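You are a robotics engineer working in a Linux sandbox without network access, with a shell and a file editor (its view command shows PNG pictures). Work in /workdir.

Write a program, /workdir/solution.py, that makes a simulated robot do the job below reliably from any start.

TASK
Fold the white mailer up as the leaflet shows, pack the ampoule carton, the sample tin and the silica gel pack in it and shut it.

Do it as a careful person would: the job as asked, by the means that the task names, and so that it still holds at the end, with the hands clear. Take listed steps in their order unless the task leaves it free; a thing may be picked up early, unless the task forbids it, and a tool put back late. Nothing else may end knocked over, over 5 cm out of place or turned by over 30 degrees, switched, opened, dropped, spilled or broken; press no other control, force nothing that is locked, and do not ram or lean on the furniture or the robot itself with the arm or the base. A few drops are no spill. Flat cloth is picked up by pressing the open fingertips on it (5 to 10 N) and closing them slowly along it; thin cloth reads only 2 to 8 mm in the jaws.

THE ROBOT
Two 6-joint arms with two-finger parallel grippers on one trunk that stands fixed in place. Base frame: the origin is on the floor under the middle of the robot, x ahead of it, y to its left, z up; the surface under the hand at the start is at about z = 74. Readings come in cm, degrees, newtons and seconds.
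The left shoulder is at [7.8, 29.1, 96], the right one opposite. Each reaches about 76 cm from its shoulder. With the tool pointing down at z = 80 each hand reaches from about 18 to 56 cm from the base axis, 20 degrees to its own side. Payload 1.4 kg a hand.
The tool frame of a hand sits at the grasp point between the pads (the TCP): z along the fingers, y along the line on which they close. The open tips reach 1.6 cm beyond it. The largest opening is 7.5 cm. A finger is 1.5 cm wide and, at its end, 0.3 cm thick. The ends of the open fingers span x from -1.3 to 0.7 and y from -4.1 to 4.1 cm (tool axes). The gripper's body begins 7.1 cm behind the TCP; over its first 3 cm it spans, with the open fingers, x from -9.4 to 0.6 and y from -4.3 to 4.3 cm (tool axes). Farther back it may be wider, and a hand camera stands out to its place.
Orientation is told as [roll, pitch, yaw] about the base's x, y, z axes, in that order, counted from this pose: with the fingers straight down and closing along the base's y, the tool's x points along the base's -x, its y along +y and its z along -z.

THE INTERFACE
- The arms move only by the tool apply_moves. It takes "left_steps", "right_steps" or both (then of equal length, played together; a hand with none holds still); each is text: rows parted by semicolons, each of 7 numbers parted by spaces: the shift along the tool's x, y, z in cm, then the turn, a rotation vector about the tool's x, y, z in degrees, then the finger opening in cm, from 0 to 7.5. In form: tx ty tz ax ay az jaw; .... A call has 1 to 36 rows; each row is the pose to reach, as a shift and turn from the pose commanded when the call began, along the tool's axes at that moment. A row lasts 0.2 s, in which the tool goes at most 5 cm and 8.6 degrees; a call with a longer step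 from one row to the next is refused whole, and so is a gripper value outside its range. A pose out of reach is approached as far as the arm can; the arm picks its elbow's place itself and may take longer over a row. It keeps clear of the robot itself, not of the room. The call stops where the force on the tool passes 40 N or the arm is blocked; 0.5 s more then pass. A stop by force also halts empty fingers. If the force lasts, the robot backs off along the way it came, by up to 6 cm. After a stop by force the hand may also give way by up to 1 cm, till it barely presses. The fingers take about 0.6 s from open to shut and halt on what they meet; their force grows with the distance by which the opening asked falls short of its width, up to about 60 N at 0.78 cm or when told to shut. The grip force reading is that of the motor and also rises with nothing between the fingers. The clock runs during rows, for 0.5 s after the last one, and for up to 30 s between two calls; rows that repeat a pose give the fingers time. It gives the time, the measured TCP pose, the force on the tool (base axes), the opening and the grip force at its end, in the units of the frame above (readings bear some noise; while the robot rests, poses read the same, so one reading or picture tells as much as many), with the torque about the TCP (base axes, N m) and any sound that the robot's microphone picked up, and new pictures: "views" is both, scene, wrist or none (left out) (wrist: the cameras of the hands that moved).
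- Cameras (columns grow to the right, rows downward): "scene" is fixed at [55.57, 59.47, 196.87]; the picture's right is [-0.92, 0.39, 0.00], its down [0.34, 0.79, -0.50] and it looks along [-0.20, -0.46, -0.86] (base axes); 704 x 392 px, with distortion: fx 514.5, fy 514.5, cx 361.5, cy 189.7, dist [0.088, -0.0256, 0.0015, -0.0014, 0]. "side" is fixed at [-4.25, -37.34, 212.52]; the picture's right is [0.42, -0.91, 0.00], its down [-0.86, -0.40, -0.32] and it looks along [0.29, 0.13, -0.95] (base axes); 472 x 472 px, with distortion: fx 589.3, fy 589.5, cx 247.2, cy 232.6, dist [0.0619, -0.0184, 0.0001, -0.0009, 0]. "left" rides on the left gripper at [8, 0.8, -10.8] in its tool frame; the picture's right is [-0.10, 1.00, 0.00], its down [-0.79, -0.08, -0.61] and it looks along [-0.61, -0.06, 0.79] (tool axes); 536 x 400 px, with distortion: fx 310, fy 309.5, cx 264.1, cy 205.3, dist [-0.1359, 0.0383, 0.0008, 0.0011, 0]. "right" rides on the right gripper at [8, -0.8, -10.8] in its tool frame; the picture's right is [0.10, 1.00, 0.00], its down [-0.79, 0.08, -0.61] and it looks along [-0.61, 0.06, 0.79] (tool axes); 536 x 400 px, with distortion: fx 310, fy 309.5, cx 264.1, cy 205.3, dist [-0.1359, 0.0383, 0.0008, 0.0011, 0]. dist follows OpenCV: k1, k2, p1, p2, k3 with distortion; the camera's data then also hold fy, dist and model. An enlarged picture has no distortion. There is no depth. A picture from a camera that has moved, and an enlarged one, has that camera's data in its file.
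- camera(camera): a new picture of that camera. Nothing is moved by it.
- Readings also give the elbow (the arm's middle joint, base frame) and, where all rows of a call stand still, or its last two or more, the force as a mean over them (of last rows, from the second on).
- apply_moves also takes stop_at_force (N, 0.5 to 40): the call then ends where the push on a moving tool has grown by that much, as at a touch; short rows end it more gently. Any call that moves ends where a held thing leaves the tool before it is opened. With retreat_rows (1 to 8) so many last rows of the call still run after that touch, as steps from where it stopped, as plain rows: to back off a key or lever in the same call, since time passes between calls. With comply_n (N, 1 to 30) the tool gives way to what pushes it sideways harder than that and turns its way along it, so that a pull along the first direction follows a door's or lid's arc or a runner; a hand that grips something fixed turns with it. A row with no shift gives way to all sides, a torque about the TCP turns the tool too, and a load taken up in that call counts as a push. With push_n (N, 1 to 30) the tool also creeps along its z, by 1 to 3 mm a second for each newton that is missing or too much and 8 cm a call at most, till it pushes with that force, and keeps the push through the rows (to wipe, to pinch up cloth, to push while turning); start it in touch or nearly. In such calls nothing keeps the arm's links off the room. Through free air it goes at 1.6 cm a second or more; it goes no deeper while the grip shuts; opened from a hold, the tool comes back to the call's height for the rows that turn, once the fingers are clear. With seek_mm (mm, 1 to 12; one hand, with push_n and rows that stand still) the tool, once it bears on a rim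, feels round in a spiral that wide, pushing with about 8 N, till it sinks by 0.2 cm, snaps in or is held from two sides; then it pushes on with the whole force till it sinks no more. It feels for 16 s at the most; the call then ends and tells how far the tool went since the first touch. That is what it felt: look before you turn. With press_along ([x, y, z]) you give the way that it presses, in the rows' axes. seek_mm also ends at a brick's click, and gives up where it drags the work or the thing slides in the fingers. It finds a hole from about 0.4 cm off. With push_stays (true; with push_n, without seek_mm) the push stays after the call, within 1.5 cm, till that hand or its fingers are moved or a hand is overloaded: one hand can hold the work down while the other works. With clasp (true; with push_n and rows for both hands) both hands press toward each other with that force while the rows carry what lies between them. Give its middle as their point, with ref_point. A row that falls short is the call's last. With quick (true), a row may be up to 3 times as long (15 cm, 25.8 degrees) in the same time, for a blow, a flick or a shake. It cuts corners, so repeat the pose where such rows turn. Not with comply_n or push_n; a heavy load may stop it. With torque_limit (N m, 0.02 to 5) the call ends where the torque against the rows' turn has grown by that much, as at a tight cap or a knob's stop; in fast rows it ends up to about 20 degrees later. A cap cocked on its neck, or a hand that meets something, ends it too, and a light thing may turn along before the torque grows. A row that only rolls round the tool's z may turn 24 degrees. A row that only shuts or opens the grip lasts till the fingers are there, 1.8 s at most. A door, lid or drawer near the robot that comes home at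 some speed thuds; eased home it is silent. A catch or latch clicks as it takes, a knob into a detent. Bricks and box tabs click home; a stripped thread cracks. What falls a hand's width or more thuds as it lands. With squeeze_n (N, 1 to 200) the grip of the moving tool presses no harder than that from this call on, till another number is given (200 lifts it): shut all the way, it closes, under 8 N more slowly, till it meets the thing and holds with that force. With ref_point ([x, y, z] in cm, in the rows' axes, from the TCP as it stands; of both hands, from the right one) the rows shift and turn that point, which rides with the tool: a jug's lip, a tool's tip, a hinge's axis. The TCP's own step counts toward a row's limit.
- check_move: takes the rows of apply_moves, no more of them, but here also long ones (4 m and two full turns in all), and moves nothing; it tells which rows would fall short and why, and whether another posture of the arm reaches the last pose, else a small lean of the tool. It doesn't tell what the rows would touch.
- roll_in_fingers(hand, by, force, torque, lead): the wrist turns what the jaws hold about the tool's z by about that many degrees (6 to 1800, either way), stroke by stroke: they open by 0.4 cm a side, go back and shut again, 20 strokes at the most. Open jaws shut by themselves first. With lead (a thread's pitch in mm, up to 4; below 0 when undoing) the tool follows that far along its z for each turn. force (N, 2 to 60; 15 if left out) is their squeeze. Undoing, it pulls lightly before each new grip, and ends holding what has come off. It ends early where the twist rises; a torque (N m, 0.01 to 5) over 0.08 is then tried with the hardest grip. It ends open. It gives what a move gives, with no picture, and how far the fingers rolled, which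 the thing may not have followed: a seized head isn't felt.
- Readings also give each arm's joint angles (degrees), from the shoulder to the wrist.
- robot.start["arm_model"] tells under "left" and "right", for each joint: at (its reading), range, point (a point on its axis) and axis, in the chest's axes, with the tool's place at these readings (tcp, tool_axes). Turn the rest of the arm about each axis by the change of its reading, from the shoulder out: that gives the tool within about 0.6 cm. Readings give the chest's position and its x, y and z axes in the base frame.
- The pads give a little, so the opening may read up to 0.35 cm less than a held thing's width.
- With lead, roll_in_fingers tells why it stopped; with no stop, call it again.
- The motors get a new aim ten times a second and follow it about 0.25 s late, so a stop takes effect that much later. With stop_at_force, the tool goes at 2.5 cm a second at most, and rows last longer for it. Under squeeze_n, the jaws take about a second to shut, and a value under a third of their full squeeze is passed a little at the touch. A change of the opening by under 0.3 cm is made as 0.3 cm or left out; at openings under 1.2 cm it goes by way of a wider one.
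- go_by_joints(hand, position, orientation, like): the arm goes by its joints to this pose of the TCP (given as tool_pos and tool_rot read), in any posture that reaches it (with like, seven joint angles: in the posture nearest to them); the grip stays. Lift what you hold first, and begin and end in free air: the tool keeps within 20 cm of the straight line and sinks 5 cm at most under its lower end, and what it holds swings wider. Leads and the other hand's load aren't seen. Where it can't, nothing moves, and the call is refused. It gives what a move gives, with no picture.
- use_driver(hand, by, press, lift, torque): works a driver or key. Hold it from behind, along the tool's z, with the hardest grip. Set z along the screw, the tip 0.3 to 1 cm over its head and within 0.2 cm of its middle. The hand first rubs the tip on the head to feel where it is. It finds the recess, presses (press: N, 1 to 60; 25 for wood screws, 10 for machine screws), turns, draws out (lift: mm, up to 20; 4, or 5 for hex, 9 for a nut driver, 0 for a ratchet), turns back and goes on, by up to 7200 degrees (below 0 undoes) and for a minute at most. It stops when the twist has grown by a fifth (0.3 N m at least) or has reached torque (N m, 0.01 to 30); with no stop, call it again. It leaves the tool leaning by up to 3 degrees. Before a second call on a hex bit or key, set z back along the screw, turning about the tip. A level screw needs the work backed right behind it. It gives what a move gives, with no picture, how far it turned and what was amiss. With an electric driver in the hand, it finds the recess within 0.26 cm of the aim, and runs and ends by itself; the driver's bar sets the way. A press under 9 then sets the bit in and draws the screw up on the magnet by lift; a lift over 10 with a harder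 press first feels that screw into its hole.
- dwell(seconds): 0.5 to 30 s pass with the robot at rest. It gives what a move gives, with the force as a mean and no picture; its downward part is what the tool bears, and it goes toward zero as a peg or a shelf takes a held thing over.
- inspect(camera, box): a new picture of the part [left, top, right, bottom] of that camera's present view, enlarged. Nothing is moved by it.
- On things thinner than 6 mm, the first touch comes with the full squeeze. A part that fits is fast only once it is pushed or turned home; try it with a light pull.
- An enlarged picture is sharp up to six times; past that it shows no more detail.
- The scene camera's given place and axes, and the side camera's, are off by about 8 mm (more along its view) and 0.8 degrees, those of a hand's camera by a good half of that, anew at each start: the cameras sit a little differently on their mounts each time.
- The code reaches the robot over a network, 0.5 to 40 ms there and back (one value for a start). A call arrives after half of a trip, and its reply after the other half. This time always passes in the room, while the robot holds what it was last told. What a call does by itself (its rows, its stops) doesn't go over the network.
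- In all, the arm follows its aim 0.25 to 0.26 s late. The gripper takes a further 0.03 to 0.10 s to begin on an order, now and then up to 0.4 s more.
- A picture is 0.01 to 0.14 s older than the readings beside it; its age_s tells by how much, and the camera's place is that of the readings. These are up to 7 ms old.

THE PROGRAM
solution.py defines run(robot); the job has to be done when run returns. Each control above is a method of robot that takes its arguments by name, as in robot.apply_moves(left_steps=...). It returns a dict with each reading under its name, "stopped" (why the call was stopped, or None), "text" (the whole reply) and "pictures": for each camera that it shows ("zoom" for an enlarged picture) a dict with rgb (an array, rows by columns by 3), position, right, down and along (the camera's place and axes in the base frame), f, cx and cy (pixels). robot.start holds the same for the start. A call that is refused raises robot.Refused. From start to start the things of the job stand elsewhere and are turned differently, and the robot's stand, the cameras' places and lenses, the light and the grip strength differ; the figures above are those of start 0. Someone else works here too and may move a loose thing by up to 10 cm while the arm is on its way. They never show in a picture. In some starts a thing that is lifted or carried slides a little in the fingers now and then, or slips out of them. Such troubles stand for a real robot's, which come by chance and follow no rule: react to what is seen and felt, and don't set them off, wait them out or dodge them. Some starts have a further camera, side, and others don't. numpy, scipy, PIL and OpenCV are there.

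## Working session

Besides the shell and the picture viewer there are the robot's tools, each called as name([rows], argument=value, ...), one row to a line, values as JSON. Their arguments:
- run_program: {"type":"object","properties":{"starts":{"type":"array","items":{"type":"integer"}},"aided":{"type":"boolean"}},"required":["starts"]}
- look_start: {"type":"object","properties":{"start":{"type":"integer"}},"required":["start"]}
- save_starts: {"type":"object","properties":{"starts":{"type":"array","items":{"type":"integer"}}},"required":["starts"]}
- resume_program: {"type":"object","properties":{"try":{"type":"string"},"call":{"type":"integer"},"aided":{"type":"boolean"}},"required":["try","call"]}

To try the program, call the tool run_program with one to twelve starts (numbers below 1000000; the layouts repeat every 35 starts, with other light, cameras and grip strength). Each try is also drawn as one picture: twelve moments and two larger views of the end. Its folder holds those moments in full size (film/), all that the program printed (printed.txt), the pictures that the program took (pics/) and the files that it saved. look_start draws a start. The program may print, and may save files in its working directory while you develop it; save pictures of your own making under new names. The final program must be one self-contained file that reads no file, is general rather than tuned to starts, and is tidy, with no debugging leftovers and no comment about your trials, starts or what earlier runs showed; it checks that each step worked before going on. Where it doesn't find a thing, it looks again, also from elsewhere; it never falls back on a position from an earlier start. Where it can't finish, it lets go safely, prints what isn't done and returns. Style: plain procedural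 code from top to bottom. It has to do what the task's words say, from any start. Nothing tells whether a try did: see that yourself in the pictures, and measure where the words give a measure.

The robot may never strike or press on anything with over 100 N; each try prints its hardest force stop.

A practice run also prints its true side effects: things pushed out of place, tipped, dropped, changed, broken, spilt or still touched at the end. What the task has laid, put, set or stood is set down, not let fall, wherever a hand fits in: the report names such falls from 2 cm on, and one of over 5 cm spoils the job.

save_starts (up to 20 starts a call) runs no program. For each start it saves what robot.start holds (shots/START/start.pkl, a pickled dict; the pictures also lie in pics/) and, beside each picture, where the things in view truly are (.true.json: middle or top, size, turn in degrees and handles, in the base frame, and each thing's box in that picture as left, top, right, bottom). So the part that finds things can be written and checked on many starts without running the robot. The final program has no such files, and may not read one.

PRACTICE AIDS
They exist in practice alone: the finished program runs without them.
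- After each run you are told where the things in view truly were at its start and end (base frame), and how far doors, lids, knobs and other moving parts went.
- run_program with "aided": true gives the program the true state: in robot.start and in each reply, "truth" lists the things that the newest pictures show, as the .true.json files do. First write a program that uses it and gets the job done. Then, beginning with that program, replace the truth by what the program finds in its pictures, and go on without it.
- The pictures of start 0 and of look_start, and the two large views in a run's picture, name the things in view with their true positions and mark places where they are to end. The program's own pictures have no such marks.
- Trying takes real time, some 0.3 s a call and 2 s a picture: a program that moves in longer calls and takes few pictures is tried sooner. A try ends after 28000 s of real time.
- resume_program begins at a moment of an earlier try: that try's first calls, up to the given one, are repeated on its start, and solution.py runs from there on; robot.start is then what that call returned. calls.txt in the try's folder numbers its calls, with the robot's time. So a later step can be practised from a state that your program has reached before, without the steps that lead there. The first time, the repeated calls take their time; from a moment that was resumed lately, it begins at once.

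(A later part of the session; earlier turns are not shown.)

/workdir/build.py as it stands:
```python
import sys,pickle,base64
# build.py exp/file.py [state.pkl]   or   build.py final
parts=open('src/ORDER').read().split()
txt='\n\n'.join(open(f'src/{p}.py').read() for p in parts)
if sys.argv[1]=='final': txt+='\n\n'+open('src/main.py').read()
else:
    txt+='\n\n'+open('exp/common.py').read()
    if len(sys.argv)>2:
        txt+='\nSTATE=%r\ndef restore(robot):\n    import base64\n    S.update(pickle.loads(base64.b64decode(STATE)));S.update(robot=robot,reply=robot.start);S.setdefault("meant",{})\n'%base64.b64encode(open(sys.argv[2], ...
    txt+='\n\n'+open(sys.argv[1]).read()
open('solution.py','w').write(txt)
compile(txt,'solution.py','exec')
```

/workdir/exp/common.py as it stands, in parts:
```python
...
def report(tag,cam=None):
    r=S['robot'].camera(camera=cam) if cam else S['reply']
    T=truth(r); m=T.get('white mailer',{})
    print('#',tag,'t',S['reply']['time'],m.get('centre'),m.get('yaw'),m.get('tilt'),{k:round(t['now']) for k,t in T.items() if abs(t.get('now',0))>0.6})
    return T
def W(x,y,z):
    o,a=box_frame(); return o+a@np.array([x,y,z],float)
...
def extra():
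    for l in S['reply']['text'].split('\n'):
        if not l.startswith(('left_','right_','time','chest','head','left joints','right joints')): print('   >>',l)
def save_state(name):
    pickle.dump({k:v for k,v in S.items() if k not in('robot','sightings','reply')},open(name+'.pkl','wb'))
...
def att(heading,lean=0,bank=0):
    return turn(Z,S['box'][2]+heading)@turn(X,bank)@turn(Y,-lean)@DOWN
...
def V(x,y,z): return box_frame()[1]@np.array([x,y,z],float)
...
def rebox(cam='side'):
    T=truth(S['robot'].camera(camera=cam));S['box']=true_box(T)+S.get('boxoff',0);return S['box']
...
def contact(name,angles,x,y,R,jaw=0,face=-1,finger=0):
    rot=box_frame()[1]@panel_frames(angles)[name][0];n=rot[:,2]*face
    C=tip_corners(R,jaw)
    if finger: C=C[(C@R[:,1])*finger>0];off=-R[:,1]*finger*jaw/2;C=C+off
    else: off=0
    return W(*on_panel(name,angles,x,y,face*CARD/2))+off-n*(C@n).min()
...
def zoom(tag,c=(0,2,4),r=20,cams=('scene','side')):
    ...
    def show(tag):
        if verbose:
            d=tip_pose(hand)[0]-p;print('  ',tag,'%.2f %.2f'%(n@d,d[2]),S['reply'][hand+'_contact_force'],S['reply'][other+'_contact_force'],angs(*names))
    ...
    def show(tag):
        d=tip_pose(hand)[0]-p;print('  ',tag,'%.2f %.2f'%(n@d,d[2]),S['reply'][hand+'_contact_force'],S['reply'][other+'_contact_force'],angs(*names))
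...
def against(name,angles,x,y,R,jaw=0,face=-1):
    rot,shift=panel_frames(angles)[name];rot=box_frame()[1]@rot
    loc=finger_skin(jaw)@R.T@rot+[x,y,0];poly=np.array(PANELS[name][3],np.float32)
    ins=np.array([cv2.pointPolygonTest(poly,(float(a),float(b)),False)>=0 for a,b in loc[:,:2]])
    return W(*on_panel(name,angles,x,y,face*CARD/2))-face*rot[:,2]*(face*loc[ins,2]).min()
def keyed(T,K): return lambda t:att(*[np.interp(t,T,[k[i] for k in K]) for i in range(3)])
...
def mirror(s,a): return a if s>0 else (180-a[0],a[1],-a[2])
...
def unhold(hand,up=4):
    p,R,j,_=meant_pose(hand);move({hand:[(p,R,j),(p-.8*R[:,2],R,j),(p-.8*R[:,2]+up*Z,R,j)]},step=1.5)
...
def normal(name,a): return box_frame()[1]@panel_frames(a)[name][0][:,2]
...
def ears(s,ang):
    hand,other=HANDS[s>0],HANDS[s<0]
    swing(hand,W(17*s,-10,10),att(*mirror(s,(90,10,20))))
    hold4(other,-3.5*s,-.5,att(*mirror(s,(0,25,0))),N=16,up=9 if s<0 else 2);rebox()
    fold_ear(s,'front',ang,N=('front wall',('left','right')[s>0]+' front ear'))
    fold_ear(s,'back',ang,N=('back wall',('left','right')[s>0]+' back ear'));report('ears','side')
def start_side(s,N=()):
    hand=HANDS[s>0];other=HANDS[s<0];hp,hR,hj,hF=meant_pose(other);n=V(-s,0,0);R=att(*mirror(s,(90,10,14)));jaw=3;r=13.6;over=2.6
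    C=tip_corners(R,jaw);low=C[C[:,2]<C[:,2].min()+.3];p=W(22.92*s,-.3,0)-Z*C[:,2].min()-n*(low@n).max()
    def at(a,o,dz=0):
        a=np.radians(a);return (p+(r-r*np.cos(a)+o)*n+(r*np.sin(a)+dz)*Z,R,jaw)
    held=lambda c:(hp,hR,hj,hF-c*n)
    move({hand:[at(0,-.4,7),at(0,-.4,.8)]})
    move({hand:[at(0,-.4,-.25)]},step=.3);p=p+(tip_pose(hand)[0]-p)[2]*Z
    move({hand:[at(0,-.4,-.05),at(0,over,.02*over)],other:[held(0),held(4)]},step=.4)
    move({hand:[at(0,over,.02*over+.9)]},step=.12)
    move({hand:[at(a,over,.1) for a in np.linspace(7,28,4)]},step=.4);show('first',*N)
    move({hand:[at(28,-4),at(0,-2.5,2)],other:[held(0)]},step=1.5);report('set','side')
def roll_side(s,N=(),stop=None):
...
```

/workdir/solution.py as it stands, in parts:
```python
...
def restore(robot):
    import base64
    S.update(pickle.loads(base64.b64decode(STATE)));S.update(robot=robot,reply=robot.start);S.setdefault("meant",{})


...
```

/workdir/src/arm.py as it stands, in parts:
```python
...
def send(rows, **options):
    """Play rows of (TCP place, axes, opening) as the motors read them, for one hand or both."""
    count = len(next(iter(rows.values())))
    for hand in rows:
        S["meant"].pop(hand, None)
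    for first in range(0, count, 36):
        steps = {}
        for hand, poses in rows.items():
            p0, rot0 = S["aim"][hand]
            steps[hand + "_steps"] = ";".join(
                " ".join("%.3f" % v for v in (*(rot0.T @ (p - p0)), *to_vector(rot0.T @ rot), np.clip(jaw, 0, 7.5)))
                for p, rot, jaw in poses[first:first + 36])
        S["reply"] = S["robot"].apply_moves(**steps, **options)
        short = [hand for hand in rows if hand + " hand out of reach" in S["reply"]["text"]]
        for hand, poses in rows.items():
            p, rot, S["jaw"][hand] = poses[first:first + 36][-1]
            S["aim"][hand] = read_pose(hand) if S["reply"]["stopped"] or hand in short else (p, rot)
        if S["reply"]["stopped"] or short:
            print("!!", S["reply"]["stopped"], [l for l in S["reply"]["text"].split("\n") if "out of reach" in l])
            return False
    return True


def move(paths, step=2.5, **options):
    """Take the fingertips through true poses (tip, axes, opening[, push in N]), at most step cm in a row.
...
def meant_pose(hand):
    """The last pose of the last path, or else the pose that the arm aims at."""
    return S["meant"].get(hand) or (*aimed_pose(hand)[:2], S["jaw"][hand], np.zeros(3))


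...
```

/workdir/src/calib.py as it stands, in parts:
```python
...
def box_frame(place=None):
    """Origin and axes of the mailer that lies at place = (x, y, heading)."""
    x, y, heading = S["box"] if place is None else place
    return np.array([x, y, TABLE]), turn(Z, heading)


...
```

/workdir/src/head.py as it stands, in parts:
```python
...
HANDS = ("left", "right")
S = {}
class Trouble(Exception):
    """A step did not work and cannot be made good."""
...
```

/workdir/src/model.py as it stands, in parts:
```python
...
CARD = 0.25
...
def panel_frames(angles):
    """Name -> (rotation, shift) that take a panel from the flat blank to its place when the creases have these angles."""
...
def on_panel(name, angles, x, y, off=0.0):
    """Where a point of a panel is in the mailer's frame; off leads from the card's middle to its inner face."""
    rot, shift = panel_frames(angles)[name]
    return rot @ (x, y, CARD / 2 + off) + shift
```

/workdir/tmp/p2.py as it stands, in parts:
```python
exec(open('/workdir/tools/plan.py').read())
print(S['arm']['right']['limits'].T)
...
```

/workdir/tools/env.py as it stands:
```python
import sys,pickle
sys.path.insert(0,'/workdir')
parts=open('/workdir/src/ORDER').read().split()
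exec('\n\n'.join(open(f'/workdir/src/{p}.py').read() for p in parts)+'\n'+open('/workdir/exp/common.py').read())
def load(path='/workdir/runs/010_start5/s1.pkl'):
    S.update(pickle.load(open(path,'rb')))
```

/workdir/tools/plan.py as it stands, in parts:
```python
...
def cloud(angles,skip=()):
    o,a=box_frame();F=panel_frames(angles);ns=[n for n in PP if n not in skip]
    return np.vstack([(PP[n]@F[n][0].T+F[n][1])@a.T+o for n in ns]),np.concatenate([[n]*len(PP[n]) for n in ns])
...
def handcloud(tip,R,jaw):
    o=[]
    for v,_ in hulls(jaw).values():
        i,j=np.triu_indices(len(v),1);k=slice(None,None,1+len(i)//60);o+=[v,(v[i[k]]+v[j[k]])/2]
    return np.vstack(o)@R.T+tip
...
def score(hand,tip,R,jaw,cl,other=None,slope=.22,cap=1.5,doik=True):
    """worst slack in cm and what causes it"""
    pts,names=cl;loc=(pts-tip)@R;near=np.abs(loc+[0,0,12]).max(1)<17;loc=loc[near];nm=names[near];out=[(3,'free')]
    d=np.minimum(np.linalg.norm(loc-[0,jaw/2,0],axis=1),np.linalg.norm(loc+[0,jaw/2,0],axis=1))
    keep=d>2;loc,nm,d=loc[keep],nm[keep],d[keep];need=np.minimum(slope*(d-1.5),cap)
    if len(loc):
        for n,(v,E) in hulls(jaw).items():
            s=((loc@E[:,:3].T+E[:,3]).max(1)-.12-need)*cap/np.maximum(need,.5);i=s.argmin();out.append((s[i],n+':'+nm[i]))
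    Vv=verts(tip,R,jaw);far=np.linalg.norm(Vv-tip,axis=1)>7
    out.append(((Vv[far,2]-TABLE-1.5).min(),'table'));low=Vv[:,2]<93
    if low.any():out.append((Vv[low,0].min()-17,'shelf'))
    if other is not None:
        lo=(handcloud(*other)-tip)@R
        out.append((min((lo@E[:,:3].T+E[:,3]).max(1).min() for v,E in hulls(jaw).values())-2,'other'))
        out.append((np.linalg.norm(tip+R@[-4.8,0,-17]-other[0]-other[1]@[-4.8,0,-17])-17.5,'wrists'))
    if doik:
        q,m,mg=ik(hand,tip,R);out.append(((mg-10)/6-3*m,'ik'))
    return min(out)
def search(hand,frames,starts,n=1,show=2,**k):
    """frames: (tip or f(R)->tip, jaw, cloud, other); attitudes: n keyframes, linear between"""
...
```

```bash
cd /workdir && ls runs/045* runs/044* runs/041* | head -60; cat runs/045*/printed.txt | tail -40; ls start0 start0/pics
```

```text
runs/041_start5:
calls.txt
film
film.png
pics
printed.txt
s2.pkl
s3.pkl
solution.py
z_a.png

runs/044_start5:
calls.txt
film
film.png
pics
printed.txt
s3.pkl
s4.pkl
solution.py
z_a.png

runs/045_start5:
calls.txt
film
film.png
pics
printed.txt
s4.pkl
s5.pkl
solution.py
z_done.png
z_r100.png
z_r150.png
   front ear R l [-3.8 -0.5  0.2] [ 0  1 18] r [ 5.9 -3.2  2.8] [0 0 0] 79 142 | 40.5 -0.9 -85.0 
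!! stopped in row 8 (right hand): the force on the tool passed its limit at 40 N (the readings are from after the stop); the commanded pose is now the measured one []
   back ear R l [-3.7 -0.3  0.5] [0 0 7] r [5.2 4.  1.9] [ 1 -1  0] 64 -1 | 40.6 -0.9 -85.0 
# ears t 260.5 [40.6, -0.9, 74.1] -85.0 0 {'front wall': 80, 'back wall': 64, 'left front ear': -29, 'left back ear': -1, 'right back ear': -1, 'right front ear': 56}
time 260.5
   first l [-2.8 -0.2  0.6] [ 0 -1  1] r [17.4 -0.7  5.5] [ 1  0 -1] 1 0 0 56 -1 80 63 | 40.7 1.0 -86.0 
# set t 274.6 [40.6, 1.0, 74.1] -86.0 0 {'front wall': 80, 'back wall': 63, 'left front ear': -29, 'left back ear': -1, 'right front ear': 56, 'lid': 7}
time 274.6
!! stopped in row 12 (right hand): the force on the tool passed its limit at 42 N (the readings are from after the stop); the commanded pose is now the measured one []
   60 l [-3.3 -0.2  0.5] [ 0 -1  1] r [15.1 -0.1 10.7] [ 0 -1  0] 0 0 0 56 -1 80 63 | 40.6 1.0 -86.0 
   88 l [-3.3 -0.2  0.5] [0 0 1] r [ 9.3 -0.1 12.2] [0 2 0] 0 0 - 56 -1 80 63 | 40.6 1.0 -86.0 
   45 l [-3.3 -0.2  0.5] [ 0 -1  0] r [ 7.4 -0.9  9.7] [ 1 -2  1] 0 0 - 56 -1 80 63 | 40.6 1.0 -86.0 
      w 4.56 0.0
   75 l [-3.3 -0.2  0.5] [0 0 0] r [ 6.9 -0.9  7. ] [ 0 -1  1] 0 0 0 56 -1 80 63 | 40.6 1.0 -86.0 
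      w 5.86 0.0
   100 l [-3.3 -0.2  0.5] [ 0 -1  0] r [ 6.9 -0.8  4.9] [ 0 -1  0] 0 0 0 56 -1 80 63 | 40.6 1.0 -86.0 
      w 6.17 0.0
   125 l [-3.3 -0.2  0.5] [0 0 1] r [ 7.  -0.4  3.5] [ 3 -1  2] 0 0 0 59 -1 81 63 | 40.6 1.1 -86.0 
      w 5.18 0.1
   150 l [-3.3 -0.2  0.5] [0 0 1] r [ 7.7 -0.4  2.1] [ 1 -2  0] 0 0 0 65 -1 82 63 | 40.5 1.1 -87.0 
      w 3.6 0.0
   172 l [-3.3 -0.2  0.5] [-1  0  0] r [ 8.6 -0.3  1.4] [ 0 -1  1] 0 0 0 72 -1 81 63 | 40.5 1.1 -87.0 
      w 1.8 0.0
   shut l [-3.2 -0.3  0.6] [0 0 0] r [ 9.1 -0.3  1.3] [0 1 0] 0 0 0 80 -1 81 62 | 39.0 0.0 -79.0 
   >> hardest press of base, trunk or arm so far: 33 N
   >> stops so far: 2, the hardest at 42 N
      w 0.22
# rolled t 297.9 [39.0, 0.0, 74.1] -80.0 0 {'back wall': 62, 'front wall': 81, 'right front ear': 73, 'left back ear': -1, 'right back ear': -1, 'left front ear': -29}
start0:
pics

start0/pics:
000_left.json
000_left.png
000_right.json
000_right.png
000_scene.json
000_scene.png
000_side.json
000_side.png
```

```bash
cd /workdir && python3 - <<'E'
from PIL import Image
import glob
print(sorted(glob.glob('runs/045_start5/film/*')))
im=Image.open('runs/041_start5/z_a.png');print(im.size)
E
cat shots/5/*.true.json 2>/dev/null | head -5; ls shots/5 shots/5/pics
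```

```text
['runs/045_start5/film/00_208s.png', 'runs/045_start5/film/01_220s.png', 'runs/045_start5/film/02_220s.png', 'runs/045_start5/film/03_231s.png', 'runs/045_start5/film/04_245s.png', 'runs/045_start5/film/05_245s.png', 'runs/045_start5/film/06_259s.png', 'runs/045_start5/film/07_259s.png', 'runs/045_start5/film/08_272s.png', 'runs/045_start5/film/09_288s.png', 'runs/045_start5/film/10_288s.png', 'runs/045_start5/film/11_298s.png']
(1402, 500)
shots/5:
pics
start.pkl

shots/5/pics:
000_left.json
000_left.png
000_left.true.json
000_right.json
000_right.png
000_right.true.json
000_scene.json
000_scene.png
000_scene.true.json
000_side.json
000_side.png
000_side.true.json
```

View /workdir/runs/045_start5/film.png

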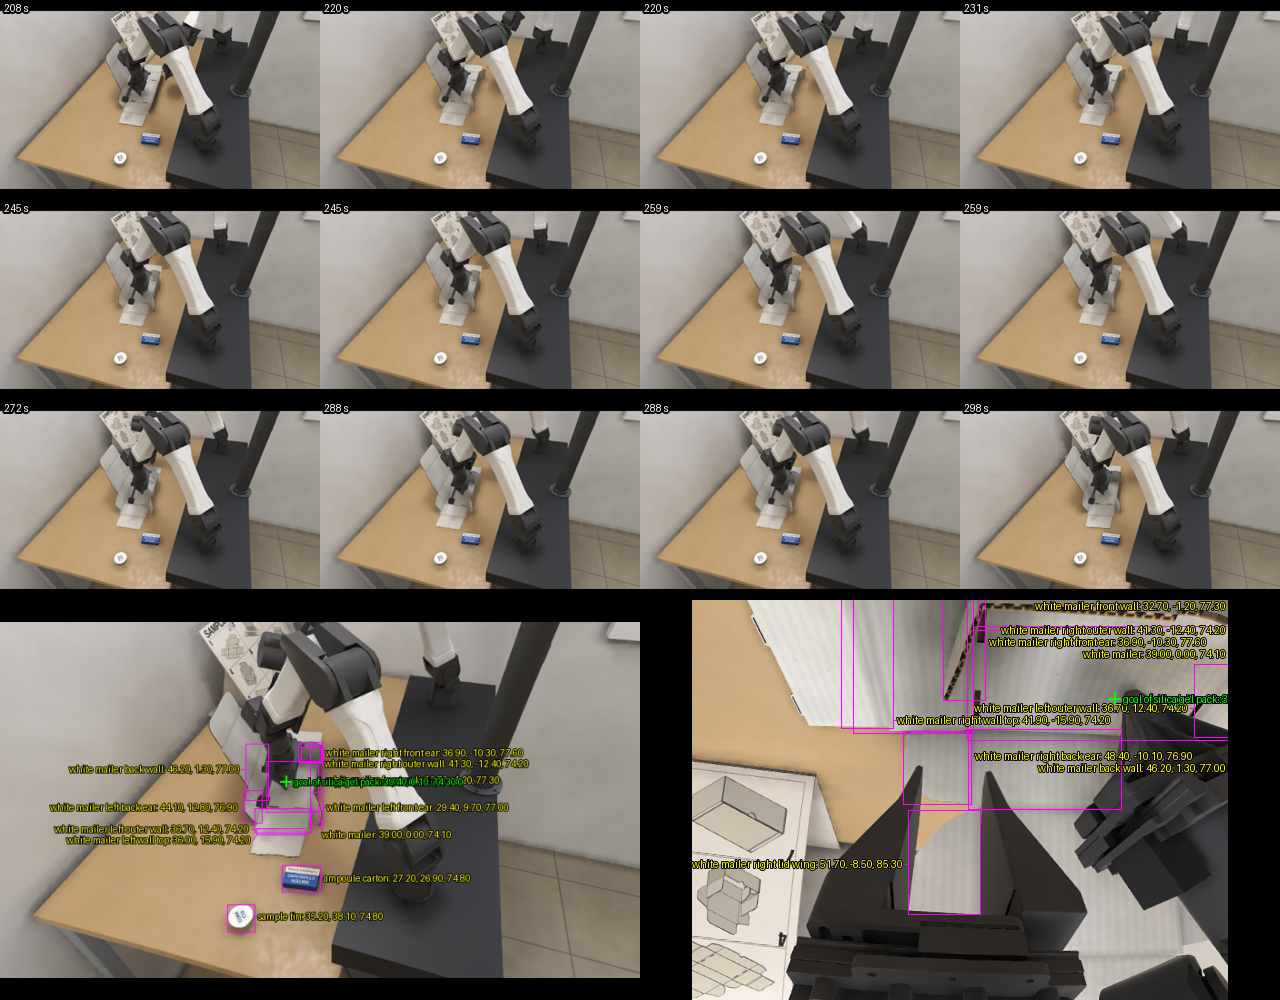

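```bash
cd /workdir && python3 - <<'E'
s=open('src/arm.py').read()
s=s.replace('''            print("!!", S["reply"]["stopped"], [l for l in S["reply"]["text"].split("\\n") if "out of reach" in l])
            return False''','''            print("!!", S["reply"]["stopped"], [l for l in S["reply"]["text"].split("\\n") if "out of reach" in l])
            if S.get("strict") and "stop_at_force" not in options:
                raise Trouble("stopped")
            return False''')
open('src/arm.py','w').write(s)
E
cat >> exp/common.py <<'E'

def guarded(f):
    def run(robot):
        restore(robot);S['strict']=True
        try: f()
        except Trouble as e:
            import traceback;print([(x.name,x.lineno) for x in traceback.extract_tb(e.__traceback__)],e);show('end');report('end','side');zoom('end',(0,0,4),22)
    return run
def mark(name): save_state(name);print('saved',name,'t',S['reply']['time'])
E
cat > exp/h1.py <<'E'
@guarded
def run():
    rebox()
    A=keyed([17,85,150],[(176,10,-25),(174,26,-18),(171,38,-3)])
    at=lambda t,f=0:(against('front',{'front':t},5.5,-11.7,A(t)),A(t),0,f*normal('front',{'front':t}))
    move({'right':[at(t,f) for t,f in((70,0),(90,2),(110,4),(135,6))]},step=.6)
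    for t,f in((142,12),(150,18),(155,24)):move({'right':[at(t,f)]},step=.3)
    move({'right':[at(t,f) for t,f in((135,6),(110,3),(85,0),(55,0))]},step=1.2)
    p,R,j,_=meant_pose('right');move({'right':[(p+V(3,-1,8),R,0)]})
    ang={'front':80,'back':67}
    unhold('left',10);ears(-1,ang);mark('s4')
    N=['left '+k for k in('outer wall','wall top','inner wall','front ear','back ear')]+['front wall','back wall']
    start_side(-1,N);mark('s5');roll_side(-1,N)
E
python3 build.py exp/h1.py runs/041_start5/s3.pkl
```

```text
(no output)
```

resume_program(try="runs/041_start5", call=130, aided=true)

```text
start 5: the program ran to its end; ended at 292 s after 41 calls; force stops 1, the hardest at 40 N; side effects: sp box is still touched; sp box left roll is still touched; sp box left inner is still touched; picture: runs/046_start5/film.png
truly, at the start (base frame, cm): white mailer middle [35.9, -1.4, 74.1], turned -77.0 degrees; ampoule carton middle [27.2, 26.9, 74.8], turned 8.0 degrees; white mailer inside top [36.3, -1.3, 74.3], turned -77.0 degrees; sample tin middle [35.2, 38.1, 74.8], turned -43.0 degrees; silica gel pack middle [27.6, -31.3, 74.8], turned 17.0 degrees; white mailer left inner wall middle [31.5, 17.9, 74.1], turned to 0.0 degrees (shut 90.0, open 0.0); white mailer left wall top middle [32.3, 14.4, 74.1], turned to 0.0 degrees (shut 90.0, open 0.0); white mailer front wall middle [27.0, -3.4, 74.1], turned to 0.0 degrees (shut 90.0, open 0.0); white mailer left back ear middle [42.1, 12.0, 74.1], turned to 0.0 degrees (shut 90.0, open 0.0); white mailer right front ear middle [29.7, -14.7, 74.1], turned to -0.0 degrees (shut 90.0, open 0.0); white mailer left outer wall middle [33.1, 10.9, 74.1], turned to -0.0 degrees (shut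 90.0, open 0.0); white mailer left front ear middle [24.5, 8.0, 74.1], turned to -0.0 degrees (shut 90.0, open 0.0); white mailer right outer wall middle [38.7, -13.6, 74.1], turned to -0.0 degrees (shut 90.0, open 0.0); white mailer left lid wing middle [51.3, 13.0, 74.1], turned to 0.0 degrees (shut 90.0, open 0.0); white mailer right wall top middle [39.5, -17.1, 74.1], turned to 0.0 degrees (shut 90.0, open 0.0); white mailer back wall middle [44.8, 0.7, 74.1], turned to -0.0 degrees (shut 90.0, open 0.0)
truly, at the end (base frame, cm): white mailer middle [40.5, -0.9, 74.2], turned -85.0 degrees; ampoule carton middle [27.2, 26.9, 74.8], turned 8.0 degrees; white mailer inside top [40.9, -0.9, 74.3], turned -85.0 degrees; sample tin middle [35.2, 38.1, 74.8], turned -43.0 degrees; silica gel pack middle [27.6, -31.3, 74.8], turned 17.0 degrees; white mailer left inner wall middle [40.0, 4.4, 83.0], turned to -3.3 degrees (shut 90.0, open 0.0); white mailer left wall top middle [39.8, 7.1, 80.8], turned to 44.4 degrees (shut 90.0, open 0.0); white mailer left outer wall middle [39.7, 7.9, 77.4], turned to 99.2 degrees (shut 90.0, open 0.0); white mailer left front ear middle [34.7, 5.3, 77.5], turned to 150.0 degrees (shut 90.0, open 0.0); white mailer front wall middle [34.0, -1.5, 77.3], turned to 78.1 degrees (shut 90.0, open 0.0); white mailer right outer wall middle [41.6, -13.5, 74.2], turned to 0.0 degrees (shut 90.0, open 0.0); white mailer left back ear middle [45.1, 7.5, 78.1], turned to 112.7 degrees (shut 90.0, open 0.0); white mailer back wall middle [48.0, -0.2, 77.0], turned to 61.0 degrees (shut 90.0, open 0.0); white mailer right front ear middle [33.8, -12.9, 77.0], turned to -28.8 degrees (shut 90.0, open 0.0); white mailer right back ear middle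 [49.0, -11.8, 76.9], turned to -1.1 degrees (shut 90.0, open 0.0); white mailer right wall top middle [42.0, -17.0, 74.2], turned to 0.3 degrees (shut 90.0, open 0.0)
truly, parts that move: white mailer left inner wall turns from 90 (shut) to 0 (open) degrees: 0 at the start, -3.3 to 14.8 on the way, -3.3 at the end; white mailer left wall top turns from 90 (shut) to 0 (open) degrees: 0 at the start, 0 to 44.5 on the way, 44.4 at the end; white mailer front wall turns from 90 (shut) to 0 (open) degrees: 0 at the start, 0 to 155.9 on the way, 78.1 at the end; white mailer left back ear turns from 90 (shut) to 0 (open) degrees: 0 at the start, -1.2 to 140.9 on the way, 112.7 at the end; white mailer right front ear turns from 90 (shut) to 0 (open) degrees: -0 at the start, -59.1 to -0 on the way, -28.8 at the end; white mailer left outer wall turns from 90 (shut) to 0 (open) degrees: -0 at the start, -0 to 99.2 on the way, 99.2 at the end; white mailer left front ear turns from 90 (shut) to 0 (open) degrees: -0 at the start, -59.1 to 150.1 on the way, 150 at the end; white mailer right outer wall turns from 90 (shut) to 0 (open) degrees: -0 at the start, -0 to -0 on the way, 0 at the end
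   front ear L l [-5.7 -3.2  2.7] [-1 -1  2] r [ 3.7 -0.6  0.3] [ 0  0 18] 79 145 | 40.5 -0.9 -85.0 
   back ear L l [-5.6  4.3  3. ] [-2 -1  2] r [ 3.6 -0.7  0.3] [ 0  0 18] 61 141 | 40.5 -0.9 -85.0 
# ears t 263.0 [40.5, -0.9, 74.1] -85.0 0 {'front wall': 79, 'back wall': 61, 'right front ear': -29, 'right back ear': -1, 'left lid wing': 36, 'left back ear': 71}
saved s4 t 263.0
   first l [-18.6  -0.4   6.4] [-3  0  0] r [ 3.4 -0.7  0.4] [ 4  1 16] 6 31 15 74 71 79 61 | 40.5 -0.9 -85.0 
# set t 277.1 [40.5, -0.9, 74.1] -85.0 0 {'left inner wall': -2, 'front wall': 79, 'left wall top': 8, 'back wall': 61, 'right front ear': -29, 'right back ear': -1, 'left front ear': 74, 'left back ear': 71}
saved s5 t 277.1
   60 l [-15.3  -0.   11. ] [ 0  0 -2] r [ 3.6 -0.7  0.3] [ 1 -1 18] 40 34 11 74 71 79 61 | 40.5 -0.9 -85.0 
   88 l [-9.5 -0.1 12.6] [-1 -2  0] r [ 3.6 -0.7  0.3] [-1 -1 17] 71 31 9 84 79 79 61 | 40.5 -0.9 -85.0 
   45 l [-7.6 -0.6 10. ] [-3 -2  1] r [ 3.6 -0.7  0.3] [ 2  0 17] 80 25 5 87 84 79 61 | 40.5 -0.9 -85.0 
      w 4.59 0.5
   75 l [-6.3 -0.6  8.2] [-3 -4 17] r [ 3.6 -0.7  0.3] [ 0 -1 17] 92 20 1 97 94 79 61 | 40.5 -0.9 -85.0 
      w 5.98 0.1
!! stopped in row 6 (left hand): the force on the tool passed its limit at 40 N (the readings are from after the stop) (hand on the other arm); the commanded pose is now the measured one []
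[('run', 878), ('run', 902), ('roll_side', 870), ('move', 280), ('send', 247)] stopped
   end l [-4.8 -0.7  7.9] [-4 -4 18] r [ 3.4 -0.6  0.5] [ 0 -1  5] | 40.5 -0.9 -85.0 
# end t 291.7 [40.5, -0.9, 74.2] -85.0 0 {'left inner wall': -3, 'left wall top': 44, 'left outer wall': 99, 'left front ear': 150, 'front wall': 78, 'left back ear': 113, 'back wall': 61, 'right front ear': -29, 'right back ear': -1}
```

View /workdir/runs/046_start5/z_end.png

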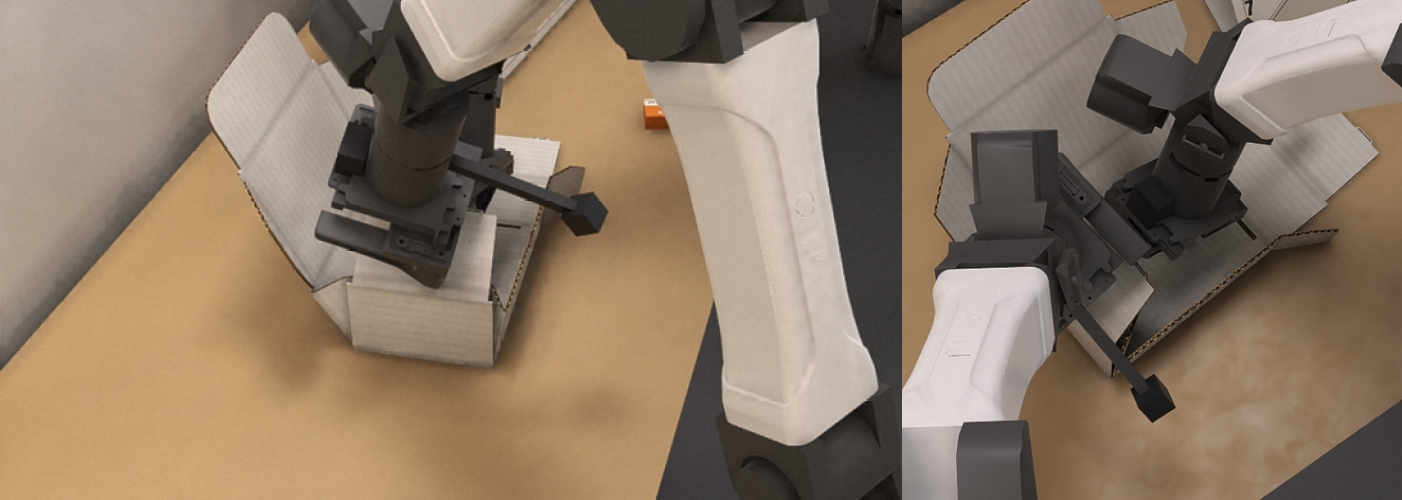

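```bash
cd /workdir
python3 - <<'E'
s=open('tools/plan.py').read()
s=s.replace("    if other is not None:\n","    Hc=handcloud(tip,R,jaw);Hc=Hc[(Hc[:,2]<104)];out.append((np.maximum(Hc[:,1]+7,STAND+.25*(Hc[:,2]-74)-Hc[:,0]).min(),'stand'))\n    if other is not None:\n",1)
s=s.replace("Q={}","Q={};STAND=51")
open('tools/plan.py','w').write(s)
E
cat > tmp/p1.py <<'E'
exec(open('/workdir/tools/plan.py').read())
S['box']=np.array([38.,0,-90.])
ang={'front':75,'back':66,'lid':6,'wing L':37,'front ear R':74}
other=(W(-3.5,-.5,.3),att(0,25,0),0)
for (x,y),jaw in(((13.4,10.0),0),((13.6,8.5),0),((13.2,10.2),4)):
    fr=[]
    for t in(0,35,75,110,145):
        a={**ang,'back ear R':t}
        def f(R,a=a):
            n=normal('back ear R',a)
            if jaw==0: return contact('back ear R',a,x,y,R)
            return contact('back ear R',a,x,y,R,jaw,finger=1 if R[:,1]@n<0 else -1)
        fr.append((f,jaw,cloud(a),other))
    print(x,y,jaw)
    search('right',fr,[[(139,41,41),(153,54,2),(174,37,-19)],[(100,15,55),(87,30,47),(67,32,19)],[(170,35,0),(130,30,10),(90,25,10)],[(60,10,50),(60,20,35),(60,25,20)]],n=3,show=3)
E
time python3 tmp/p1.py
```

```text
13.4 10.0 0
-0.54 [[88.0, 28.0, 50.0], [86.0, 30.0, 49.0], [78.0, 27.0, 28.0]] 1.6(body:inner R) 2.3(g1:wing R) 2.7(body:inner R) 2.2(body:wing R) 0.7(other)
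-0.52 [[60.0, 13.0, 43.0], [61.0, 12.0, 41.0], [78.0, 27.0, 28.0]] 1.5(cam:front ear R) 2.1(f-1:back ear R) 1.9(g1:wing R) 1.6(body:wing R) 0.7(other)
-0.27 [[161.0, 44.0, -23.0], [130.0, 45.0, 8.0], [91.0, 33.0, 23.0]] 1.4(body:wing R) 1.7(g-1:wing R) 2.1(g-1:wing R) 1.8(body:wing R) 0.6(other)
13.6 8.5 0
-0.23 [[83.0, 21.0, 53.0], [89.0, 26.0, 45.0], [83.0, 26.0, 25.0]] 0.6(f1:back ear R) 1.8(body:inner R) 2.2(body:wing R) 1.4(body:wing R) 0.5(body:wing R)
-0.07 [[53.0, 7.0, 53.0], [67.0, 16.0, 33.0], [73.0, 22.0, 28.0]] 1.1(body:inner R) 0.9(f1:back ear R) 1.4(body:wing R) 0.9(g-1:front ear R) 0.3(other)
0.77 [[121.0, 39.0, 46.0], [148.0, 52.0, 16.0], [181.0, 42.0, -15.0]] -0.2(cam:inner R) -0.0(f1:back ear R) 0.0(f1:back ear R) 0.5(f-1:back ear R) 0.4(body:wing R)
13.2 10.2 4
-0.38 [[87.0, 28.0, 69.0], [77.0, 25.0, 42.0], [73.0, 23.0, 46.0]] 1.3(g-1:inner R) 1.5(f1:wing R) 2.3(f-1:back ear R) 1.8(other) 0.6(other)
-0.34 [[53.0, 8.0, 49.0], [56.0, 12.0, 56.0], [72.0, 22.0, 48.0]] 1.4(cam:front ear R) 1.1(f1:wing R) 2.5(f1:wing R) 1.2(g-1:front ear R) 0.6(body:front ear R)
0.02 [[141.0, 52.0, 31.0], [143.0, 51.0, 21.0], [165.0, 47.0, -27.0]] 0.4(table) 1.1(f-1:wing R) 0.8(g-1:wing R) 0.8(g1:front ear R) 0.7(g-1:wing R)
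real	1m40.208s
user	1m39.904s
sys	0m0.142s
```

```bash
cd /workdir && grep -n "263.0\|277.1" runs/046_start5/calls.txt | head; cat >> exp/common.py <<'E'
def fold_ear(s,which,ang,upto=150,N=()):
    hand=HANDS[s>0];name='%s ear %s'%(which,'LR'[s>0])
    K=[(20,-6,37),(89,29,35),(131,28,26)] if which=='front' else [(62,14,44),(70,20,42),(78,27,28)]
    A=keyed([0,75,150],[mirror(s,k) for k in K]);y=-8.6 if which=='front' else 9.8;t0=ang.get(name,0)
    def at(t,back=0):
        a={**ang,name:t}
        return (contact(name,a,13.3*s,y,A(t))-back*normal(name,a),A(t),0)
    p,R,j=at(t0,1.6)
    move({hand:[(p+V(5*s,0,6),R,0)]});move({hand:[(p+V(4*s,0,1),R,0),(p,R,0),at(t0,.3)]},step=1.2)
    move({hand:[at(t) for t in np.linspace(t0,upto,12)[1:]]},step=.8);show(name,*N)
    move({hand:[at(t) for t in np.linspace(upto,50,6)[1:]]},step=2);p,R,j=at(50)
    move({hand:[(p+V(3*s,0,2),R,0),(p+V(7*s,0,7),att(*mirror(s,(75,15,30))),0)]})
def hold_ear(s,ang,N=10):
    hand=HANDS[s>0];name='back ear '+'LR'[s>0]
    def at(w,e,jaw,up=0,f=0):
        a={'back':w,name:e};R=att(90+s*(90-e)*0,0,0)
        R0=box_frame()[1]@panel_frames(a)[name][0]@panel_frames({'back':90,name:90})[name][0].T@box_frame()[1].T@att(90,38,0)
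        return (W(*on_panel(name,a,12.2*s,10.0))-up*R0[:,2],R0,jaw,-f*Z)
    w,e=ang['back'],ang[name]
    move({hand:[at(w,e,4,7)]});move({hand:[at(w,e,4)]},step=1)
    move({hand:[at(w,e,0)]*3});print('grip',S['reply'][hand+'_width'])
    move({hand:[at(a,e,0,0,f) for a,f in zip(np.linspace(w,90,5),np.linspace(2,N,5))]},step=.5)
def roll_side(s,N=(),start=12):
    hand=HANDS[s>0];w,t,i=(k+'LR'[s>0] for k in('wall ','top ','inner '))
    A=keyed([0,90,180,230,270],[mirror(s,k) for k in[(90,25,35),(90,25,30),(90,27,15),(90,30,8),(90,30,2)]])
    def up(a): return (against(i,{w:a,t:6},21.7*s,0,A(a)),A(a),0,1.5*normal(i,{w:a}))
    move({hand:[(W(24.5*s,0,2),A(0),0),(W(24*s,0,.55),A(0),0),(W(21.5*s,0,.6),A(0),0)]},step=.7)
    move({hand:[up(a) for a in(12,20,30,45,60,70,80,88)]},step=1);show(88,*N)
    def over(f):
        a={w:90,t:min(f,90),i:max(f-90,0)};R=A(90+f);x=np.interp(f,[0,90,180],[21.7,21.2,20.8])*s
        jaw=max(0,(np.interp(f,[0,80,110,180],[10.6,10.6,9.6,9.45])-s*on_panel(i,a,x,0,-CARD/2)[0])/abs(R[:,1]@V(1,0,0)))
        return (contact(i,a,x,-1,R,jaw,finger=s),R,jaw,normal(i,a)*np.interp(f,[0,20,90,120],[1.5,3.5,3,0]))
    a0=10
    for a1 in(45,75,100,125,150,172):
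        move({hand:[over(f) for f in np.linspace(a0,a1,4)[1:]]},step=.6);a0=a1;show('%d w%.1f'%(a1,S['reply'][hand+'_width']),*N,)
        if a1 in(150,):zoom('r%d'%a1,(8*s,0,5),9)
    p,R,j,_=over(180);move({hand:[(p,R,.6),(p,R,0),(p,R,0)]});show('shut w%.2f'%S['reply'][hand+'_width'],*N);extra()
    move({hand:[(p,R,3),(p-9*R[:,2],R,3)]},step=1.5);report('rolled','side');zoom('done',(8*s,0,5),9)
E
cat > exp/h2.py <<'E'
@guarded
def run():
    ang={'front':79,'back':62,'front ear R':-29}
    unhold('right',10);move({'right':[(W(12,-8,12),att(130,15,10),0)]});ears(1,ang);mark('s5')
    unhold('left',10);move({'left':[(W(-20,0,12),att(90,10,-14),3)]})
    hold_ear(1,{'back':61,'back ear R':72});report('held','side');show('held');rebox();mark('s6')
    N=['left '+k for k in('outer wall','wall top','inner wall','front ear','back ear')]+['front wall','back wall']
    start_side(-1,N);mark('s7');roll_side(-1,N)
E
python3 build.py exp/h2.py runs/046_start5/s4.pkl
```

```text
154:154 263.0 s apply_moves
155:155 263.0 s camera
161:161 277.1 s apply_moves
162:162 277.1 s camera
```

resume_program(try="runs/046_start5", call=155, aided=true)

```text
start 5: the program ran to its end; ended at 355 s after 49 calls; force stops 0; side effects: sp box right back ear is still touched; picture: runs/047_start5/film.png
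truly, at the start (base frame, cm): white mailer middle [35.9, -1.4, 74.1], turned -77.0 degrees; ampoule carton middle [27.2, 26.9, 74.8], turned 8.0 degrees; white mailer inside top [36.3, -1.3, 74.3], turned -77.0 degrees; sample tin middle [35.2, 38.1, 74.8], turned -43.0 degrees; silica gel pack middle [27.6, -31.3, 74.8], turned 17.0 degrees; white mailer left inner wall middle [31.5, 17.9, 74.1], turned to 0.0 degrees (shut 90.0, open 0.0); white mailer left wall top middle [32.3, 14.4, 74.1], turned to 0.0 degrees (shut 90.0, open 0.0); white mailer front wall middle [27.0, -3.4, 74.1], turned to 0.0 degrees (shut 90.0, open 0.0); white mailer left back ear middle [42.1, 12.0, 74.1], turned to 0.0 degrees (shut 90.0, open 0.0); white mailer right front ear middle [29.7, -14.7, 74.1], turned to -0.0 degrees (shut 90.0, open 0.0); white mailer left outer wall middle [33.1, 10.9, 74.1], turned to -0.0 degrees (shut 90.0, open 0.0); white mailer left front ear middle [24.5, 8.0, 74.1], turned to -0.0 degrees (shut 90.0, open 0.0); white mailer right outer wall middle [38.7, -13.6, 74.1], turned to -0.0 degrees (shut 90.0, open 0.0); white mailer left lid wing middle [51.3, 13.0, 74.1], turned to 0.0 degrees (shut 90.0, open 0.0); white mailer right wall top middle [39.5, -17.1, 74.1], turned to 0.0 degrees (shut 90.0, open 0.0); white mailer back wall middle [44.8, 0.7, 74.1], turned to -0.0 degrees (shut 90.0, open 0.0)
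truly, at the end (base frame, cm): white mailer middle [39.9, -1.5, 74.2], turned -76.0 degrees; ampoule carton middle [27.2, 26.9, 74.8], turned 8.0 degrees; sample tin middle [35.2, 38.1, 74.8], turned -43.0 degrees; silica gel pack middle [27.6, -31.3, 74.8], turned 17.0 degrees; white mailer right back ear middle [45.7, -9.7, 77.6], turned to 81.2 degrees (shut 90.0, open 0.0); white mailer left front ear middle [33.5, 6.9, 77.9], turned to 74.0 degrees (shut 90.0, open 0.0); white mailer right front ear middle [38.3, -12.0, 77.8], turned to 72.5 degrees (shut 90.0, open 0.0); white mailer right outer wall middle [43.0, -13.7, 74.2], turned to 0.8 degrees (shut 90.0, open 0.0); white mailer right wall top middle [43.9, -17.2, 74.3], turned to 0.2 degrees (shut 90.0, open 0.0); white mailer left back ear middle [41.1, 9.0, 77.7], turned to 70.8 degrees (shut 90.0, open 0.0); white mailer left outer wall middle [36.8, 10.7, 74.3], turned to 0.2 degrees (shut 90.0, open 0.0); white mailer right lid wing middle [49.1, -10.1, 86.5], turned to 0.1 degrees (shut 90.0, open 0.0); white mailer left lid wing middle [42.6, 9.6, 86.7], turned to 36.5 degrees (shut 90.0, open 0.0); white mailer left wall top middle [35.9, 14.2, 74.4], turned to -0.1 degrees (shut 90.0, open 0.0); white mailer right inner wall middle [44.8, -20.6, 74.3], turned to -0.0 degrees (shut 90.0, open 0.0); white mailer back wall middle [46.0, 0.0, 77.6], turned to 83.7 degrees (shut 90.0, open 0.0)
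truly, parts that move: white mailer left inner wall turns from 90 (shut) to 0 (open) degrees: 0 at the start, -1.3 to 14.4 on the way, -1.3 at the end; white mailer left wall top turns from 90 (shut) to 0 (open) degrees: 0 at the start, -0.2 to 15.3 on the way, -0.1 at the end; white mailer front wall turns from 90 (shut) to 0 (open) degrees: 0 at the start, 0 to 155.9 on the way, 77 at the end; white mailer left back ear turns from 90 (shut) to 0 (open) degrees: 0 at the start, -1.2 to 140.9 on the way, 70.8 at the end; white mailer right front ear turns from 90 (shut) to 0 (open) degrees: -0 at the start, -59.1 to 142.9 on the way, 72.5 at the end; white mailer left outer wall turns from 90 (shut) to 0 (open) degrees: -0 at the start, -0 to 12.4 on the way, 0.2 at the end; white mailer left front ear turns from 90 (shut) to 0 (open) degrees: -0 at the start, -59.1 to 144.9 on the way, 74 at the end; white mailer right outer wall turns from 90 (shut) to 0 (open) degrees: -0 at the start, -0 to 0.8 on the way, 0.8 at the end
   front ear R l [-3.6 -0.6  0.3] [-1 -2 13] r [ 5.9 -3.3  3.3] [ 1 -1  0] 80 143 | 40.5 -0.9 -85.0 
   back ear R l [-3.6 -0.6  0.3] [-1 -1 12] r [5.5 5.5 4.8] [ 1 -1  1] 53 140 | 40.5 -0.9 -84.0 
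# ears t 305.4 [40.5, -0.9, 74.1] -84.0 0 {'left front ear': 74, 'front wall': 77, 'left back ear': 71, 'back wall': 53, 'right back ear': 70, 'right front ear': 73}
saved s5 t 305.4
grip 0.22
# held t 319.2 [40.4, -0.9, 74.2] -81.0 0 {'right back ear': 77, 'right front ear': 73, 'left lid wing': 36, 'back wall': 83, 'front wall': 77, 'lid': 7}
   held l [-19.9  -0.   11.9] [1 1 0] r [9.9 2.9 4. ] [ 3 -2  9] | 40.4 -0.9 -81.0 
saved s6 t 319.2
   first l [-18.9  -1.1   6.4] [-5 -1  0] r [10.1  2.2  4. ] [3 0 4] 12 15 14 74 - - 83 | 40.3 -1.2 -79.0 
# set t 333.6 [40.3, -1.2, 74.2] -79.0 0 {'right back ear': 79, 'right front ear': 73, 'left inner wall': -1, 'back wall': 84, 'left outer wall': 1, 'front wall': 77}
saved s7 t 333.6
   88 l [-9.3 -0.2 12.8] [1 2 0] r [10.2  2.2  4. ] [1 0 4] - - - 74 71 - 84 | 40.3 -1.2 -79.0 
   45 w5.6 l [-8.  -1.2  9.9] [-2 -1  0] r [10.2  2.2  4. ] [-1  0  5] 1 - - 74 71 - 84 | 40.3 -1.2 -79.0 
   75 w6.9 l [-7.5 -1.3  7.2] [-1 -1 -1] r [10.2  2.2  4. ] [0 0 5] 1 - - 74 71 77 - | 40.3 -1.2 -79.0 
   100 w6.1 l [-7.4 -1.4  5.2] [-1 -2  1] r [10.2  2.2  4. ] [0 1 2] 1 0 - 74 71 77 - | 40.3 -1.2 -79.0 
   125 w4.8 l [-7.5 -1.1  3.9] [-2 -1  1] r [10.2  2.2  4. ] [1 0 5] 1 0 - 78 71 77 - | 40.4 -1.1 -80.0 
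   150 w3.5 l [-8.5 -0.7  3. ] [-3 -3  5] r [10.3  2.2  4. ] [0 0 6] 1 0 - 75 71 77 - | 40.5 -1.0 -81.0 
   172 w3.3 l [-9.6 -0.3  2.7] [-2 -2  6] r [10.3  2.2  4. ] [1 0 5] 1 0 -1 74 71 - - | 40.5 -1.0 -81.0 
   shut w3.22 l [-9.8 -0.3  2.7] [-1 -2  4] r [10.3  2.2  4. ] [1 1 6] 1 0 -1 74 71 - - | 40.5 -1.0 -81.0 
!! stopped in row 5 (left hand): the held thing left the tool; the commanded pose is now the measured one []
[('run', 878), ('run', 935), ('roll_side', 920), ('move', 280), ('send', 247)] stopped
   end l [-9.2 -3.5  6.8] [-1  0  0] r [10.1  2.5  4.2] [0 1 1] | 39.9 -1.5 -76.0 1
# end t 355.3 [39.9, -1.5, 74.3] -76.0 1 {'right back ear': 81, 'left front ear': 74, 'right front ear': 72, 'right outer wall': 1, 'left back ear': 71, 'left lid wing': 36}
```

```bash
cd /workdir && grep -n " 305.4 \| 319.2 " runs/047_start5/calls.txt | head; python3 - <<'E'
s=open('exp/common.py').read()
s=s.replace("move({hand:[at(a,over,.1) for a in np.linspace(7,28,4)]},step=.4);show('first',*N)\n    move({hand:[at(28,-4),at(0,-2.5,2)]","move({hand:[at(a,over,.1) for a in np.linspace(7,40,5)]},step=.4);show('first',*N)\n    move({hand:[at(40,-4.5),at(20,-4,1),at(0,-2.5,3)]")
s=s.replace("zip(np.linspace(w,90,5),np.linspace(2,N,5))","zip(np.linspace(w,95,5),np.linspace(2,N,5))")
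open('exp/common.py','w').write(s)
E
cat > exp/h2.py <<'E'
@guarded
def run():
    unhold('left',10);move({'left':[(W(-20,0,12),att(90,10,-14),3)]})
    hold_ear(1,{'back':53,'back ear R':70},14);report('held','side');show('held');rebox();mark('s6')
    N=['left '+k for k in('outer wall','wall top','inner wall','front ear','back ear')]+['front wall','back wall']
    start_side(-1,N);rebox();mark('s7');roll_side(-1,N)
E
python3 build.py exp/h2.py runs/047_start5/s5.pkl
```

```text
173:173 305.4 s apply_moves
180:180 319.2 s apply_moves
```

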